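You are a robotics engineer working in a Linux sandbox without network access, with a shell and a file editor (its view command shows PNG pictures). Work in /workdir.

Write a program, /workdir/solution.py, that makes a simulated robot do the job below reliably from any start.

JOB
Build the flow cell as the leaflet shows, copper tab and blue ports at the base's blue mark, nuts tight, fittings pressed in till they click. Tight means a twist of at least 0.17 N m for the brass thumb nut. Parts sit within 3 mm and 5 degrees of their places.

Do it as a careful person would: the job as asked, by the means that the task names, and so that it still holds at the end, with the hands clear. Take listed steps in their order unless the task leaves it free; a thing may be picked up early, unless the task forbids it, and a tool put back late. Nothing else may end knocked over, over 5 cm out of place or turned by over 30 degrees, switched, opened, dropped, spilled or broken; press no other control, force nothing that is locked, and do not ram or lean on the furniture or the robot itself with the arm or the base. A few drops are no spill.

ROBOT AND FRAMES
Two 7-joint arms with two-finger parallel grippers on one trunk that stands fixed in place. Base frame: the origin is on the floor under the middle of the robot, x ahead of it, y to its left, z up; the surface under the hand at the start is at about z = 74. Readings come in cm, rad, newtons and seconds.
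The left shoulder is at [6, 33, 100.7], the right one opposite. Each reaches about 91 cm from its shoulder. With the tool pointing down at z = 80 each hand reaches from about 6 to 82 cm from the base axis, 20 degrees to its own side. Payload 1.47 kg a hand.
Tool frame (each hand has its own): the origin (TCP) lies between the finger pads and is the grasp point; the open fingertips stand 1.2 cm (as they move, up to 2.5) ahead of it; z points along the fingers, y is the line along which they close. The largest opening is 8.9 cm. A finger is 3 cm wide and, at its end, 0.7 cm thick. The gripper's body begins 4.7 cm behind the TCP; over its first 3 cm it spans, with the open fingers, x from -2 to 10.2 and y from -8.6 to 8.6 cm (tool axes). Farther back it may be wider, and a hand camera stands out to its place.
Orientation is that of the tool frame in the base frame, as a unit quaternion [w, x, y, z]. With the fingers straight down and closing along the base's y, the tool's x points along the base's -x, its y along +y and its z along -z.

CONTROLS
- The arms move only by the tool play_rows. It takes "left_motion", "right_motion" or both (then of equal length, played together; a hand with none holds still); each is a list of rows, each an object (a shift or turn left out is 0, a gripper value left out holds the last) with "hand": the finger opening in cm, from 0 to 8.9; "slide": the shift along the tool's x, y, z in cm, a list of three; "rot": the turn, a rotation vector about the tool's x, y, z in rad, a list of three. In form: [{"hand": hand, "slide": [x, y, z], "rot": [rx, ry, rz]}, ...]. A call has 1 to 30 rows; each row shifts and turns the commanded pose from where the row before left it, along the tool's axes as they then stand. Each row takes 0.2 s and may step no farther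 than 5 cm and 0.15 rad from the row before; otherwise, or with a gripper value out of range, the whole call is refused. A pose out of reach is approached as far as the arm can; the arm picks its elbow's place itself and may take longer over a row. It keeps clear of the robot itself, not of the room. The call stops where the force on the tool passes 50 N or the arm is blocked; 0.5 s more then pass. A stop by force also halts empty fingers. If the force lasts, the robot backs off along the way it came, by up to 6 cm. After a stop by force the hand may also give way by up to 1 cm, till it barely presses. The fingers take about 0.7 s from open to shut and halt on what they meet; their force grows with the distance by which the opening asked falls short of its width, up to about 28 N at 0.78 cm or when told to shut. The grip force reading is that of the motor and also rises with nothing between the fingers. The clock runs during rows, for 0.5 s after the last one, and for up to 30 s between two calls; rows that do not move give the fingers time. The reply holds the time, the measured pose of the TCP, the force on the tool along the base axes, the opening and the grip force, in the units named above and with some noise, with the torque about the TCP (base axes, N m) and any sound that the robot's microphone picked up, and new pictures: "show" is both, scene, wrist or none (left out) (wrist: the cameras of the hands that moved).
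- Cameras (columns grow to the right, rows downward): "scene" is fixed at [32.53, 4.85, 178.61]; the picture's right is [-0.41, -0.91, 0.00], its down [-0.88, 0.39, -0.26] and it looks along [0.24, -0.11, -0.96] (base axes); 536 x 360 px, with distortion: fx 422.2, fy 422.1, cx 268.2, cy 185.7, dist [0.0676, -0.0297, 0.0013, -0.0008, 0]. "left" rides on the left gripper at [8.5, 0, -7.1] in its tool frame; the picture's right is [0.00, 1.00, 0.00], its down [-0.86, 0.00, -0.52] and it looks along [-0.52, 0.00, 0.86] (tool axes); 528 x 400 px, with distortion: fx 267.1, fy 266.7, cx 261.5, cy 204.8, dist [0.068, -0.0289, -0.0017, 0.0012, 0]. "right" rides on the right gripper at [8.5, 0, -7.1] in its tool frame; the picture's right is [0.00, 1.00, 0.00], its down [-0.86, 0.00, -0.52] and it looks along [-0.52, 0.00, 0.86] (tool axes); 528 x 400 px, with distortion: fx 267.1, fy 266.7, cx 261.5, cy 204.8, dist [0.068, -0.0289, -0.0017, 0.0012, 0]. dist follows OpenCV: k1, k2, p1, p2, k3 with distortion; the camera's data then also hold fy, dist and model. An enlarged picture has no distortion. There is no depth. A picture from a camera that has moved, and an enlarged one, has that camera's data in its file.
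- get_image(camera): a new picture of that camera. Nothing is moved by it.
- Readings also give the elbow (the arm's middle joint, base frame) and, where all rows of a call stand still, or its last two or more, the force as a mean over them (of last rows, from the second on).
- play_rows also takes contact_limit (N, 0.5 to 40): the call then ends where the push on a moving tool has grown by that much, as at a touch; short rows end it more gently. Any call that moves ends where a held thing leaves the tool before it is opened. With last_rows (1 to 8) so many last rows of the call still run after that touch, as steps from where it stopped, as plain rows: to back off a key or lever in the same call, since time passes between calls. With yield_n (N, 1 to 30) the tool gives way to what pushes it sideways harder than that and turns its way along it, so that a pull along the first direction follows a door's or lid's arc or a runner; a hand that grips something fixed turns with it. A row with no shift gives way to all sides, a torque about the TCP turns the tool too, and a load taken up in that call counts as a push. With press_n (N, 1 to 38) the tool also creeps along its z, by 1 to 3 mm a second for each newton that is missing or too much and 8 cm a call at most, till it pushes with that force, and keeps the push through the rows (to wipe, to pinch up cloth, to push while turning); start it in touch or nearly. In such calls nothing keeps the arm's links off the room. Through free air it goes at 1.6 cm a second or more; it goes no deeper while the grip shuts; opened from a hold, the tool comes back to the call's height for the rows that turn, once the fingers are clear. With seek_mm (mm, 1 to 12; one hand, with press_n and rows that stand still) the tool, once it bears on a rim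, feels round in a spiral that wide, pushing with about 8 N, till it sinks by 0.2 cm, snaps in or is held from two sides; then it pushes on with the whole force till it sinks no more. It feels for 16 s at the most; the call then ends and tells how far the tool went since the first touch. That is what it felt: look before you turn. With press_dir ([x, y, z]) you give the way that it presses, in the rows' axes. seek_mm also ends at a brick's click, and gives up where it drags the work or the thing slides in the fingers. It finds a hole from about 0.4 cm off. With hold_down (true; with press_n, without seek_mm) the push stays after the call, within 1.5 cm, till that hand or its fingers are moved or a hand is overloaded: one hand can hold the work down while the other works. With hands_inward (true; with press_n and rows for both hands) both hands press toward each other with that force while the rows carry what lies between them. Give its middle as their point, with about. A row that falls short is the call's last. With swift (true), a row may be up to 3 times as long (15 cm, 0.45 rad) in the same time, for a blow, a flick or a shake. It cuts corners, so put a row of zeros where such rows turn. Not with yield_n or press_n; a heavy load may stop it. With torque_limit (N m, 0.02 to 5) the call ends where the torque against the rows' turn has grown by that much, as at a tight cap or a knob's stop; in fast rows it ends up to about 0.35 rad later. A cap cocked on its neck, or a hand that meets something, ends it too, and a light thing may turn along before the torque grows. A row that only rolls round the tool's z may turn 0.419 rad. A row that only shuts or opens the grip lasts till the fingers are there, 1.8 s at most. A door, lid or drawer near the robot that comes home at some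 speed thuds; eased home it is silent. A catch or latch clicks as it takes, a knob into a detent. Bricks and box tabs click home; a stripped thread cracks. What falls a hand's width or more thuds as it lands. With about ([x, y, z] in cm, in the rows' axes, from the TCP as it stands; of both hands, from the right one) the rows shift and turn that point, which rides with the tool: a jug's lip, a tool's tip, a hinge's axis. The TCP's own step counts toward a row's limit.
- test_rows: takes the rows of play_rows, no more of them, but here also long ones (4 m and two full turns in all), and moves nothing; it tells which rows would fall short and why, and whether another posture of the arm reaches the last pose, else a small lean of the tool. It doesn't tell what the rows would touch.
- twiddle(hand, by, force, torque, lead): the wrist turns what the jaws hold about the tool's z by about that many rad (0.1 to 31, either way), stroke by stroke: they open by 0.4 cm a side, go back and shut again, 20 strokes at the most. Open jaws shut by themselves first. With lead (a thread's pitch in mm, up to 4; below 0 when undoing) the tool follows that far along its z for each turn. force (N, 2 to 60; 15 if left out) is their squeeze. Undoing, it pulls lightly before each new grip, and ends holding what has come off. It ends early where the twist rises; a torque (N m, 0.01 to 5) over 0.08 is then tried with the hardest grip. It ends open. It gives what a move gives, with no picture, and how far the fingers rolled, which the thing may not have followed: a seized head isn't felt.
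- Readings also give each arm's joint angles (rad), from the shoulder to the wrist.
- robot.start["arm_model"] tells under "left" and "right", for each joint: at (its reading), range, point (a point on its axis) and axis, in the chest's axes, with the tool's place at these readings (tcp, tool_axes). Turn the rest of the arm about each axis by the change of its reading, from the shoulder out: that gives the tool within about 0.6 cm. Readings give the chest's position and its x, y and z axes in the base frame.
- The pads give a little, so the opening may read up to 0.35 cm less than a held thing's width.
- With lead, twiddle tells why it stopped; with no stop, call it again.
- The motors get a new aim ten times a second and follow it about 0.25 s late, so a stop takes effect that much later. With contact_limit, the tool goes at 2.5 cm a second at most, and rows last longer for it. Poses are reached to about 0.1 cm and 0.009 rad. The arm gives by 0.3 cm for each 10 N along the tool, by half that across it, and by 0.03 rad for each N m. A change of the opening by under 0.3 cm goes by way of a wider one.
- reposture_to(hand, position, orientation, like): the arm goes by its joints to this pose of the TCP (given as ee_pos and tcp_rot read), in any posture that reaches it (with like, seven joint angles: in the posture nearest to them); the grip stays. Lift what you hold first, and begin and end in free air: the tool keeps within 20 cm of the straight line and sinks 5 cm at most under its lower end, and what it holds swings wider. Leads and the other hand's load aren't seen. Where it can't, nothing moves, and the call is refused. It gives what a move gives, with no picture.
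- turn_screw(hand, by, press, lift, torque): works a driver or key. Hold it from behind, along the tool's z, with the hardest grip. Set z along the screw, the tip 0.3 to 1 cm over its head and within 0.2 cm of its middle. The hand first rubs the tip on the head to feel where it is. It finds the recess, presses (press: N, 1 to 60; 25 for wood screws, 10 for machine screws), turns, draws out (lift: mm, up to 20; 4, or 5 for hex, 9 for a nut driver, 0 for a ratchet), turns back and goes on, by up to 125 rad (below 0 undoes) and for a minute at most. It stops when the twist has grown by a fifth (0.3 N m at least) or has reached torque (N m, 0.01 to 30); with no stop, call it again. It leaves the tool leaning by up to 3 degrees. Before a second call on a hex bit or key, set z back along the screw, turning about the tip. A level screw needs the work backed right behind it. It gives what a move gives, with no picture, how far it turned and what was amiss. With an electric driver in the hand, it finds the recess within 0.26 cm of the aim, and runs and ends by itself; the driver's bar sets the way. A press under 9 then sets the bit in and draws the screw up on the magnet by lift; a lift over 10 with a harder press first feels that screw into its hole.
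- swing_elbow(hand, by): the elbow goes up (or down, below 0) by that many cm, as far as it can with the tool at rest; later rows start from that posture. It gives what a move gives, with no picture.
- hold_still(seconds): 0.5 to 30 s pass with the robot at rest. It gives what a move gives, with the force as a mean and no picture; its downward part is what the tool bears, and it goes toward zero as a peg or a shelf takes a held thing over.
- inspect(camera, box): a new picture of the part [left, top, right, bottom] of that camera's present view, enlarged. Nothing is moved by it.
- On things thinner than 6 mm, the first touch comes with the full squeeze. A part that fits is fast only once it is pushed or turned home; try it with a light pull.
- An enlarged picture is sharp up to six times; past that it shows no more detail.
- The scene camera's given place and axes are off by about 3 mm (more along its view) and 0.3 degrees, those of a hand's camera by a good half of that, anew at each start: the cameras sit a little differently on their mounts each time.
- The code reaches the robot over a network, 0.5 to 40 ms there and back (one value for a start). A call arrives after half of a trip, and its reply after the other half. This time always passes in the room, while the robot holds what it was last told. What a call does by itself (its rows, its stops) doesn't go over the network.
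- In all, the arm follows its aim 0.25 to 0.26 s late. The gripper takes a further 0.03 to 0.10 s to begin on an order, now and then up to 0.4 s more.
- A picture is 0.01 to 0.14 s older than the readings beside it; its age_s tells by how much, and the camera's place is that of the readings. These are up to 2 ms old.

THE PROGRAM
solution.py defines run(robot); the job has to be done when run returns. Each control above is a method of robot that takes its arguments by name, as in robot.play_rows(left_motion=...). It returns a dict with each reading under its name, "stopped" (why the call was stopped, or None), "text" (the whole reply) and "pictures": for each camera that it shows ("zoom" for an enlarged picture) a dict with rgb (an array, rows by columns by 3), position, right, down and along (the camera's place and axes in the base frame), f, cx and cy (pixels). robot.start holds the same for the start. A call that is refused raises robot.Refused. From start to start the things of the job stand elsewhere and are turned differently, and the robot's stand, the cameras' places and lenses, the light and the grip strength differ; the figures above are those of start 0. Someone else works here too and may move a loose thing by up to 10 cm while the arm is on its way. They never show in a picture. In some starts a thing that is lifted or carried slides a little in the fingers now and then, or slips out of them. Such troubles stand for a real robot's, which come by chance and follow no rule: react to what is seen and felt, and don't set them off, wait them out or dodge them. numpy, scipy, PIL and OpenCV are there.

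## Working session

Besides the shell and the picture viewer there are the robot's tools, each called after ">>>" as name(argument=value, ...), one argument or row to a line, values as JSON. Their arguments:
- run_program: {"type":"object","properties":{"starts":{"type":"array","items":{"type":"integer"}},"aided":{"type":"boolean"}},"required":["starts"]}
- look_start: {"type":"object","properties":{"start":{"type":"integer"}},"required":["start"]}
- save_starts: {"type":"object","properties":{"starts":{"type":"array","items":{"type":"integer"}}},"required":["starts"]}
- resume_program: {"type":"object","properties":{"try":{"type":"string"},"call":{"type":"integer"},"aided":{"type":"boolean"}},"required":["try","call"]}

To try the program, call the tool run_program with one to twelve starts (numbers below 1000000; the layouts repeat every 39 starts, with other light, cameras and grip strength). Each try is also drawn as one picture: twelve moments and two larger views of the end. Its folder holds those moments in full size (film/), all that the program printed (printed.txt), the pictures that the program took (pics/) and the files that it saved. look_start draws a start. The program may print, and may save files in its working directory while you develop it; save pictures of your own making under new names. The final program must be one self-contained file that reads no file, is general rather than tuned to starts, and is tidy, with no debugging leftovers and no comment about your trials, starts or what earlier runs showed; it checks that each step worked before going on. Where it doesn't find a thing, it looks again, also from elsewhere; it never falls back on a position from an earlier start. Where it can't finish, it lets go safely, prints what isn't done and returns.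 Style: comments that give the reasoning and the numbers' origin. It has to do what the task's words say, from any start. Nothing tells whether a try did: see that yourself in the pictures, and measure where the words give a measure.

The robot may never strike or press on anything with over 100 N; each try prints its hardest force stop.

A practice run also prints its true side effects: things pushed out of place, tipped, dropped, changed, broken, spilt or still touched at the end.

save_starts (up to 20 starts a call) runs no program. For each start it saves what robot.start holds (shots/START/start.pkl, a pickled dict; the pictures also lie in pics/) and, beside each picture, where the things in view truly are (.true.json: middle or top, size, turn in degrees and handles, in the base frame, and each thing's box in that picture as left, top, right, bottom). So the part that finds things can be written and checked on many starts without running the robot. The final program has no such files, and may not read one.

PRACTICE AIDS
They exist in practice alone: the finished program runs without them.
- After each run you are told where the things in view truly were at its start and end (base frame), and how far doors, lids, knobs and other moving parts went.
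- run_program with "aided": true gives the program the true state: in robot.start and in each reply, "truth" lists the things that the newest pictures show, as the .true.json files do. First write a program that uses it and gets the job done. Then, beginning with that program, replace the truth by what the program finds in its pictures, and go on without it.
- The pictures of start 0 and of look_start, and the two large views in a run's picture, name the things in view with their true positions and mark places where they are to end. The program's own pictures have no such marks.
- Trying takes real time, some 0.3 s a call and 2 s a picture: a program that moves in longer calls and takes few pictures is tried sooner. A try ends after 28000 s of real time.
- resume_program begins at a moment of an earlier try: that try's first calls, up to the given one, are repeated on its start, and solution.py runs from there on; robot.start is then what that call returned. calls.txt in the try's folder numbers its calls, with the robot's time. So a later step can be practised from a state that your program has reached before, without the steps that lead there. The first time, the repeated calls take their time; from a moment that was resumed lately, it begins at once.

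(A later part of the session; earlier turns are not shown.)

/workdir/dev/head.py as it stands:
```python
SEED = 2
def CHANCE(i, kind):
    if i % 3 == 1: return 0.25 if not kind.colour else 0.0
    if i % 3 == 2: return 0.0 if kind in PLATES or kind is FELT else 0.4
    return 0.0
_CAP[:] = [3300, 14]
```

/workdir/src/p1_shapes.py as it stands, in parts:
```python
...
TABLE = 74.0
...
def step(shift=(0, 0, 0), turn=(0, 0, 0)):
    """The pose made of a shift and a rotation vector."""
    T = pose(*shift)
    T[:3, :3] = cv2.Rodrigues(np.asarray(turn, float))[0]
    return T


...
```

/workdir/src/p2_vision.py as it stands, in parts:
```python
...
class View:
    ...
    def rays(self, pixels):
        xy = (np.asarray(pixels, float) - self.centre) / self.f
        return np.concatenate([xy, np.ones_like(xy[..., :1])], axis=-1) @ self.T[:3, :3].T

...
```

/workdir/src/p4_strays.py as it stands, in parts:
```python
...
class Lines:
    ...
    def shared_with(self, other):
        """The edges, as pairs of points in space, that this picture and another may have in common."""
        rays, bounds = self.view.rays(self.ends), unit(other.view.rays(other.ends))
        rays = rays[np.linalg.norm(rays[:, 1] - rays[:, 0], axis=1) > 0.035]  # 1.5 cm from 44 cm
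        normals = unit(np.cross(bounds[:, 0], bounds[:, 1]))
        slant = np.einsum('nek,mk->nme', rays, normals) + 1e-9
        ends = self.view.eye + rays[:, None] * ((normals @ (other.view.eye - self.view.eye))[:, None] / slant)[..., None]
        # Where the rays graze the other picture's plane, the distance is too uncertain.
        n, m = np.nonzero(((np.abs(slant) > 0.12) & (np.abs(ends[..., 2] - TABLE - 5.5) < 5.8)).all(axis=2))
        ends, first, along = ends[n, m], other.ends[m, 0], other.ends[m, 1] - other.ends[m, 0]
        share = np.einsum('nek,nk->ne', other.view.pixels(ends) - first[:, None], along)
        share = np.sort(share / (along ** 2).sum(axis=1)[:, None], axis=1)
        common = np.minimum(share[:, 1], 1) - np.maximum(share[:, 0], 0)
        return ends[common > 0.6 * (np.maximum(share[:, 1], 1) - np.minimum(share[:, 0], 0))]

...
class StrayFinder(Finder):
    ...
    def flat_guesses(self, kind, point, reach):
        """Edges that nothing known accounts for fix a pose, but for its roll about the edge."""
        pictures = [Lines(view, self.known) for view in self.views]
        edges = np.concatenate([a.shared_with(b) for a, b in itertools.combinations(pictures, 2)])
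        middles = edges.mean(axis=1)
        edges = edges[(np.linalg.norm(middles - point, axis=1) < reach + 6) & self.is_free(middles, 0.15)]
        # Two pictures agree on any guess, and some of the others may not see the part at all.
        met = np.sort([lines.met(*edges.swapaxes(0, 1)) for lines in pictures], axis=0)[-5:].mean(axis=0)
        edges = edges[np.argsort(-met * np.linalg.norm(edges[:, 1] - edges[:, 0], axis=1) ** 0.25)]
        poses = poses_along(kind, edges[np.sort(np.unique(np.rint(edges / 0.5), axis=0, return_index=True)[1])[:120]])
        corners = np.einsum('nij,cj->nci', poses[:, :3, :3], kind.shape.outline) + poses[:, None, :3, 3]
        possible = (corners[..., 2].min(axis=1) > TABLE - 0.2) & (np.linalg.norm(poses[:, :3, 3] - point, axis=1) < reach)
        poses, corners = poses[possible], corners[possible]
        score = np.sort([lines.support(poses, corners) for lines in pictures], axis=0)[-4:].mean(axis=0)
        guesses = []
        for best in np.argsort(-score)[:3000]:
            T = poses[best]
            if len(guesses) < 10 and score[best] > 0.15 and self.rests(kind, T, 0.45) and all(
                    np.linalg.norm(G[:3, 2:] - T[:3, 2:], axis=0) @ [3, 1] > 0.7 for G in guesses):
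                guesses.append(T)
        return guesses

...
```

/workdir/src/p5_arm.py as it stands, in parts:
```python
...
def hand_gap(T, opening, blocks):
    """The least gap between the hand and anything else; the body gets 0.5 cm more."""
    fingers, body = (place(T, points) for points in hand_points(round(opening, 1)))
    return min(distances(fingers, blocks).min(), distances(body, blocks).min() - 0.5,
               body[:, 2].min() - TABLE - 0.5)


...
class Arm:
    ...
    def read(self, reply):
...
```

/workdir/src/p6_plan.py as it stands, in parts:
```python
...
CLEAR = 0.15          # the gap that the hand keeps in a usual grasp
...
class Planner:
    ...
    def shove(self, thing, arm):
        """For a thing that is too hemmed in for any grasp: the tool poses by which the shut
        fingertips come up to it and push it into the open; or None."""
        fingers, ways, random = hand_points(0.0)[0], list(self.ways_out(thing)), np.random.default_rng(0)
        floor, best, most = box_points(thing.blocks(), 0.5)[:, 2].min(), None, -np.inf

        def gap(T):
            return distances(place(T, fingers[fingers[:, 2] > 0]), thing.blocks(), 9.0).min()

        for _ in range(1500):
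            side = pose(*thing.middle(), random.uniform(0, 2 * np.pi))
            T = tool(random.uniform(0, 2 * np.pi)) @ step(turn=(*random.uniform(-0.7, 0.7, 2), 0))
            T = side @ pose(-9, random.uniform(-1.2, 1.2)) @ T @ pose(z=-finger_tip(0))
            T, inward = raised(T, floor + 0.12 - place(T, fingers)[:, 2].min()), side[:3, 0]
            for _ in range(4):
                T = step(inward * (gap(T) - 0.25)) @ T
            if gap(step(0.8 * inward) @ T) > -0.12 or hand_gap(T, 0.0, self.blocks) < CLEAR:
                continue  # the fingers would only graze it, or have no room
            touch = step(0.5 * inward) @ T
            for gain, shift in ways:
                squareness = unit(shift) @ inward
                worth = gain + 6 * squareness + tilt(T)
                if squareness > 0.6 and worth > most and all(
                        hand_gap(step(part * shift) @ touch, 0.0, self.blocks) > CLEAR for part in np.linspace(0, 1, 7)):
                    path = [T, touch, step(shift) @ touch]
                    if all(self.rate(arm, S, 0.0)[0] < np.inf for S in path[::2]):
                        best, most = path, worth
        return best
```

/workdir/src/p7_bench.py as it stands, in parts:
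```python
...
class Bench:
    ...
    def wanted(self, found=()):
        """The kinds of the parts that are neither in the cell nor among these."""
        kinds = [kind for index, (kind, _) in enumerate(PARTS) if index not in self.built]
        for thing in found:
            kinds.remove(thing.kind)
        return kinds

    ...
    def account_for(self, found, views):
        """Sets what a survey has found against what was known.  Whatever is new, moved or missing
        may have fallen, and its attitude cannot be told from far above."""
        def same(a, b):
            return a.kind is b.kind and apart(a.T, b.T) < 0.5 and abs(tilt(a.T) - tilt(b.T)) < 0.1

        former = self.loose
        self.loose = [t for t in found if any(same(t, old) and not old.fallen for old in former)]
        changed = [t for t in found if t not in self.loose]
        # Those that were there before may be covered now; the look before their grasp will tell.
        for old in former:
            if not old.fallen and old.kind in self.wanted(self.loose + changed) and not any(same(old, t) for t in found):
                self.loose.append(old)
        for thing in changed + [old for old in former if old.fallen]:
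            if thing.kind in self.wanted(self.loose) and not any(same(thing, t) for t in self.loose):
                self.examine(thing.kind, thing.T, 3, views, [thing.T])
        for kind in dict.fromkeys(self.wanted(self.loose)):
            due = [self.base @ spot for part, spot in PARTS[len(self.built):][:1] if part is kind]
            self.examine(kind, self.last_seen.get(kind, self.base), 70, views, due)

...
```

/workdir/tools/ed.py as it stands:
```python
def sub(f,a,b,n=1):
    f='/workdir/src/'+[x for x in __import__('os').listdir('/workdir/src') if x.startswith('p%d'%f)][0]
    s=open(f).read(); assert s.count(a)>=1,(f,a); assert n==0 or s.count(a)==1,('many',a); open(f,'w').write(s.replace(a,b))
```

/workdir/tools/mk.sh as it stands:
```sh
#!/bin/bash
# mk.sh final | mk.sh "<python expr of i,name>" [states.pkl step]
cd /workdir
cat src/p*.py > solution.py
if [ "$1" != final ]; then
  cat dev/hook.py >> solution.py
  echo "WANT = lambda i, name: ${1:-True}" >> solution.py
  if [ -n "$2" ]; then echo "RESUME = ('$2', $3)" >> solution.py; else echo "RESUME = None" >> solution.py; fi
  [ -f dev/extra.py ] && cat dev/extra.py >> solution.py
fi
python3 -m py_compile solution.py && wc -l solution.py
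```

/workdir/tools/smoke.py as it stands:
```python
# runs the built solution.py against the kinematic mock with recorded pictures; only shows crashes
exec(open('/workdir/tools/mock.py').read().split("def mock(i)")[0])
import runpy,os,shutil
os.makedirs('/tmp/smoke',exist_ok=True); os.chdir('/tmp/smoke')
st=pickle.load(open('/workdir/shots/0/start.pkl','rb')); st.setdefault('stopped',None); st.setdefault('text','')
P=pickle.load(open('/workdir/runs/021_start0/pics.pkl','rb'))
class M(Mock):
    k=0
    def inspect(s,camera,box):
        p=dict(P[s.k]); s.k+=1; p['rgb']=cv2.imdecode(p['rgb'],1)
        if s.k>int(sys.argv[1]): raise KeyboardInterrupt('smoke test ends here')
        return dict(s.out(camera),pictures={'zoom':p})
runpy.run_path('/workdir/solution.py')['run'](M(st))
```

```bash
cd /workdir && cat > /tmp/e.py <<'E'
exec(open('/workdir/tools/ed.py').read())
sub(4,"""        ends = self.view.eye + rays[:, None] * ((normals @ (other.view.eye - self.view.eye))[:, None] / slant)[..., None]
""","""        depths = (normals @ (other.view.eye - self.view.eye))[:, None] / slant
        ends = self.view.eye + rays[:, None] * depths[..., None]
""")
sub(4,"""        possible = (corners[..., 2].min(axis=1) > TABLE - 0.2) & (np.linalg.norm(poses[:, :3, 3] - point, axis=1) < reach)
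""","""        possible = corners[..., 2].min(axis=1) > TABLE - 0.2
        possible &= np.linalg.norm(poses[:, :3, 3] - point, axis=1) < reach
""")
sub(6,"""                if squareness > 0.6 and worth > most and all(
                        hand_gap(step(part * shift) @ touch, 0.0, self.blocks) > CLEAR for part in np.linspace(0, 1, 7)):
""","""                if squareness > 0.6 and worth > most and all(
                        hand_gap(step(on) @ touch, 0.0, self.blocks) > CLEAR for on in np.linspace(0, shift, 7)):
""")
sub(7,"""            if not old.fallen and old.kind in self.wanted(self.loose + changed) and not any(same(old, t) for t in found):
""","""            unseen = not any(same(old, t) for t in found)
            if unseen and not old.fallen and old.kind in self.wanted(self.loose + changed):
""")
E
python3 /tmp/e.py; tools/mk.sh final; ls -d runs/026_*; (timeout 560 python3 tools/dry.py 026_start52 026_start53 026_start54 026_start55 026_start56 026_start57 > /tmp/d1 2>&1 & timeout 560 python3 tools/dry.py 026_start58 026_start40 026_start45 026_start48 026_start51 026_start46 > /tmp/d2 2>&1; wait); cat /tmp/d1 /tmp/d2
```

```text
2301 solution.py
runs/026_start40
runs/026_start45
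runs/026_start46
runs/026_start48
runs/026_start51
runs/026_start52
runs/026_start53
runs/026_start54
runs/026_start55
runs/026_start56
runs/026_start57
runs/026_start58
Traceback (most recent call last):
  File "/workdir/tools/dry.py", line 71, in <module>
    t=time.time(); job,w=(at_step(i,0),[]) if 'start' in i else setup(int(i))
                          ~~~~~~~^^^^^
  File "/workdir/tools/dry.py", line 32, in at_step
    job=Job(robot(st)); S=pickle.load(open(f'/workdir/runs/{run}/{file}.pkl','rb'))[stp]; restore(job,S)
                          ~~~~~~~~~~~~~~~~~~~~~~~~~~~~~~~~~~~~~~~~~~~~~~~~~~~~~~~~~^^^^^
KeyError: 0
Traceback (most recent call last):
  File "/workdir/tools/dry.py", line 71, in <module>
    t=time.time(); job,w=(at_step(i,0),[]) if 'start' in i else setup(int(i))
                          ~~~~~~~^^^^^
  File "/workdir/tools/dry.py", line 32, in at_step
    job=Job(robot(st)); S=pickle.load(open(f'/workdir/runs/{run}/{file}.pkl','rb'))[stp]; restore(job,S)
                          ~~~~~~~~~~~~~~~~~~~~~~~~~~~~~~~~~~~~~~~~~~~~~~~~~~~~~~~~~^^^^^
KeyError: 0
```

```bash
cd /workdir && sed -i 's/at_step(i,0),\[\]/at_step(i,min(pickle.load(open(f"\/workdir\/runs\/{i}\/states.pkl","rb")))),[]/' tools/dry.py; (timeout 560 python3 tools/dry.py 026_start52 026_start53 026_start54 026_start55 026_start56 026_start57 > /tmp/d1 2>&1 & timeout 560 python3 tools/dry.py 026_start58 026_start40 026_start45 026_start48 026_start51 026_start46 > /tmp/d2 2>&1; wait); cat /tmp/d1 /tmp/d2
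```

```text
026_start52 66s  1copp: p8 | 6memb: p4 | 7gask: L0>rail | 8flow: p8 | 9gask: L0>rail | 10tita: L0>rail | 15thum: R24>bench | 17red : R16>bench | 18blue: p4 | 19blue: R16>bench
026_start53 66s  3felt: R45>bench | 7gask: p4 | 8flow: p8 | 9gask: L0>rail | 10tita: L0>rail | 12thum: p8 | 17red : R24>bench | 18blue: p8 | 19blue: p8
026_start54 53s  1copp: L0>bench | 3felt: R24>bench | 6memb: L0>rail | 7gask: L0>rail | 8flow: R24>rail | 9gask: L8>rail | 10tita: L8>rail | 14thum: p8 | 17red : R16>bench | 19blue: p4
026_start55 29s  8flow: p4 | 9gask: R16>rail | 10tita: L0>rail | 15thum: p8
026_start56 69s  7gask: p8 | 9gask: L0>rail | 10tita: L0>rail | 13thum: p8 | 15thum: p8 | 16red : p8 | 18blue: p8 | 19blue: R0>half R55>bench
026_start57 74s  1copp: p4 | 6memb: L0>rail | 7gask: L0>rail | 8flow: R24>rail | 9gask: L16>rail | 10tita: R55odd5.0>rail | 14thum: p8 | 15thum: R24>bench | 17red : p8
026_start58 38s  7gask: L0>rail | 9gask: L0>rail | 10tita: L0>rail | 17red : R16>bench
026_start40 88s  3felt: R35odd4.0>bench | 7gask: L0>rail | 8flow: p8 | 9gask: R24>rail | 10tita: L0>rail | 16red : p4 | 17red : R16>bench | 18blue: p4 | 19blue: R16>half R55>bench
026_start45 47s  nudge 4.5/-24>69.4 | 3felt: R24>bench | 6memb: p4 | 7gask: L0>rail | 8flow: R16>rail | 9gask: L0>rail | 10tita: L0>rail | 16red : p4 | 19blue: p4
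026_start48 66s  1copp: L0>bench | 6memb: L0>rail | 7gask: L0>rail | 8flow: R24>rail | 9gask: L0>rail | 10tita: L12odd7.4>rail | 17red : p4 | 19blue: R55>bench
026_start51 95s  8flow: p4 | 9gask: p8 | 10tita: L0>rail | 15thum: R16>bench | 16red : R16>bench | 17red : R32>bench | 18blue: p8 | 19blue: R32>half R55>bench
026_start46 131s  3felt: R32>bench | 6memb: R12odd7.4>rail | 7gask: R12odd5.0>rail | 8flow: p4 | 9gask: R24odd7.4>rail | 10tita: R55odd5.0>rail | 12thum: p4 | 17red : R16>bench
```

```bash
cd /workdir && for s in 57 48 40 46; do echo == $s; grep -E "apparatus" runs/026_start$s/log.txt | head -1; grep -E "CHOOSE (tit|felt)" runs/026_start$s/log.txt | cut -c1-200; done; grep -h -E "CHOOSE.*odd" runs/026_*/log.txt | grep -v fallen | cut -c1-200
```

```text
== 57
      apparatus (78.69 27.46 74.00 y-0.2 t0.0) 0.74 
[65 134s] CHOOSE felt pad (52.50 -41.25 74.00 y8.7 t0.0)  right (52.50 -41.25 76.94 y8.7 t0.0) w3.0  direct cpu 0.1
[293 512s] CHOOSE titanium anode (76.95 16.78 75.50 y-3.0 t0.0)  right (72.99 16.98 78.06 y-3.0 t55.0) w5.0 odd via (65.73 1.31 75.50 y177.1 t0.0) cpu 25.1
[310 568s] CHOOSE titanium anode (65.73 1.31 75.50 y-2.9 t0.0)  right (65.73 1.31 77.45 y-2.9 t0.0) w5.0  direct cpu 0.2
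== 48
      apparatus (75.66 32.75 74.00 y-0.2 t0.0) 0.73 
[156 363s] CHOOSE felt pad (72.32 -10.54 74.00 y65.5 t0.0)  right (72.32 -10.54 76.94 y65.5 t0.0) w3.0  direct cpu 0.2
[194 453s] CHOOSE felt pad (73.82 -3.29 74.00 y-109.6 t0.0) fallen right (73.86 -3.17 77.25 y70.4 t16.0) w3.0  via (60.00 -32.00 74.00 y0.0 t0.0) cpu 2.5
[210 501s] CHOOSE felt pad (60.00 -32.00 74.00 y-135.0 t0.0)  right (60.00 -32.00 76.94 y45.0 t0.0) w3.0  direct cpu 0.2
[260 606s] CHOOSE felt pad (40.00 7.87 74.00 y-89.3 t0.0) fallen right (40.00 7.87 76.94 y90.7 t0.0) w3.0  direct cpu 0.1
[580 1242s] CHOOSE titanium anode (73.53 22.15 75.50 y-1.2 t0.0)  left (73.49 20.34 77.16 y-91.2 t12.0) w7.4 odd via (62.66 6.35 75.50 y178.5 t0.0) cpu 33.0
[608 1327s] CHOOSE titanium anode (62.74 7.04 75.50 y179.3 t0.0) fallen right (62.74 7.04 77.45 y-0.7 t0.0) w5.0  direct cpu 0.3
== 40
      apparatus (81.09 32.33 74.00 y-0.1 t0.0) 0.89 
[70 131s] CHOOSE felt pad (90.48 -35.84 74.00 y99.7 t0.0)  right (89.38 -36.03 76.80 y9.7 t35.0) w4.0 odd via (56.00 -36.00 74.00 y0.0 t0.0) cpu 7.8
[86 168s] CHOOSE felt pad (56.00 -36.00 74.00 y45.0 t0.0)  right (56.00 -36.00 76.94 y45.0 t0.0) w3.0  direct cpu 0.2
[135 276s] CHOOSE felt pad (40.03 -7.98 74.00 y45.0 t0.0) fallen right (40.03 -7.98 76.94 y45.0 t0.0) w3.0  direct cpu 0.2
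[184 401s] CHOOSE felt pad (40.05 -7.93 74.00 y45.2 t0.0) fallen right (40.05 -7.93 76.94 y45.2 t0.0) w3.0  direct cpu 0.2
[233 529s] CHOOSE felt pad (40.03 -7.98 74.00 y45.5 t0.0) fallen right (40.03 -7.98 76.94 y45.5 t0.0) w3.0  direct cpu 0.2
[282 654s] CHOOSE felt pad (39.99 -8.04 74.00 y44.8 t0.0) fallen right (39.99 -8.04 76.94 y44.8 t0.0) w3.0  direct cpu 0.2
== 46
      apparatus (80.61 12.82 74.00 y0.0 t0.0) 0.79 
[65 134s] CHOOSE felt pad (39.49 -40.68 74.00 y99.0 t0.0)  right (39.45 -40.46 77.36 y99.0 t32.0) w3.0  via (36.00 -40.00 74.00 y0.0 t0.0) cpu 2.1
[81 162s] CHOOSE felt pad (36.00 -40.00 74.00 y90.0 t0.0)  right (36.00 -40.00 76.94 y90.0 t0.0) w3.0  direct cpu 0.2
[337 713s] CHOOSE titanium anode (67.67 18.24 75.50 y1.4 t0.0)  right (66.71 18.22 78.06 y1.4 t55.0) w5.0 odd via (57.64 1.94 75.50 y1.3 t0.0) cpu 20.0
[354 763s] CHOOSE titanium anode (57.64 1.94 75.50 y1.3 t0.0)  right (57.64 1.94 77.45 y1.3 t0.0) w5.0  direct cpu 0.3
[70 131s] CHOOSE felt pad (90.48 -35.84 74.00 y99.7 t0.0)  right (89.38 -36.03 76.80 y9.7 t35.0) w4.0 odd via (56.00 -36.00 74.00 y0.0 t0.0) cpu 7.8
[142 254s] CHOOSE membrane (57.47 9.96 75.50 y1.3 t0.0)  right (57.53 7.34 77.53 y91.3 t12.0) w7.4 odd via (57.64 1.94 75.50 y1.3 t0.0) cpu 35.8
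[178 342s] CHOOSE gasket (57.27 17.98 75.50 y1.3 t0.0)  right (57.97 18.00 78.06 y1.3 t12.0) w5.0 odd via (46.89 17.73 75.50 y1.2 t0.0) cpu 28.4
[298 620s] CHOOSE gasket (67.84 10.25 75.50 y1.2 t0.0)  right (67.87 8.82 77.51 y91.2 t24.0) w7.4 odd via (57.64 1.94 75.50 y1.3 t0.0) cpu 26.5
[337 713s] CHOOSE titanium anode (67.67 18.24 75.50 y1.4 t0.0)  right (66.71 18.22 78.06 y1.4 t55.0) w5.0 odd via (57.64 1.94 75.50 y1.3 t0.0) cpu 20.0
[580 1242s] CHOOSE titanium anode (73.53 22.15 75.50 y-1.2 t0.0)  left (73.49 20.34 77.16 y-91.2 t12.0) w7.4 odd via (62.66 6.35 75.50 y178.5 t0.0) cpu 33.0
[293 512s] CHOOSE titanium anode (76.95 16.78 75.50 y-3.0 t0.0)  right (72.99 16.98 78.06 y-3.0 t55.0) w5.0 odd via (65.73 1.31 75.50 y177.1 t0.0) cpu 25.1
```

```bash
cd /workdir && sed -i 's/^SEED = 2/SEED = 3/; s/^_CAP\[:\] = .*/_CAP[:] = [3400, 14]/' dev/head.py && cat dev/head.py dev/inject.py > dev/extra.py; tools/mk.sh True; python3 tools/smoke.py 16 2>&1 | tail -4
```

```text
2451 solution.py
                             ^^^^^^^^^^^^^^^^^^^^^^^^^^^^^^^^^^^^^^^^^^^^^^^
KeyboardInterrupt: smoke test ends here

[38] sim 0 s, real 33 s, cpu 48 s
```

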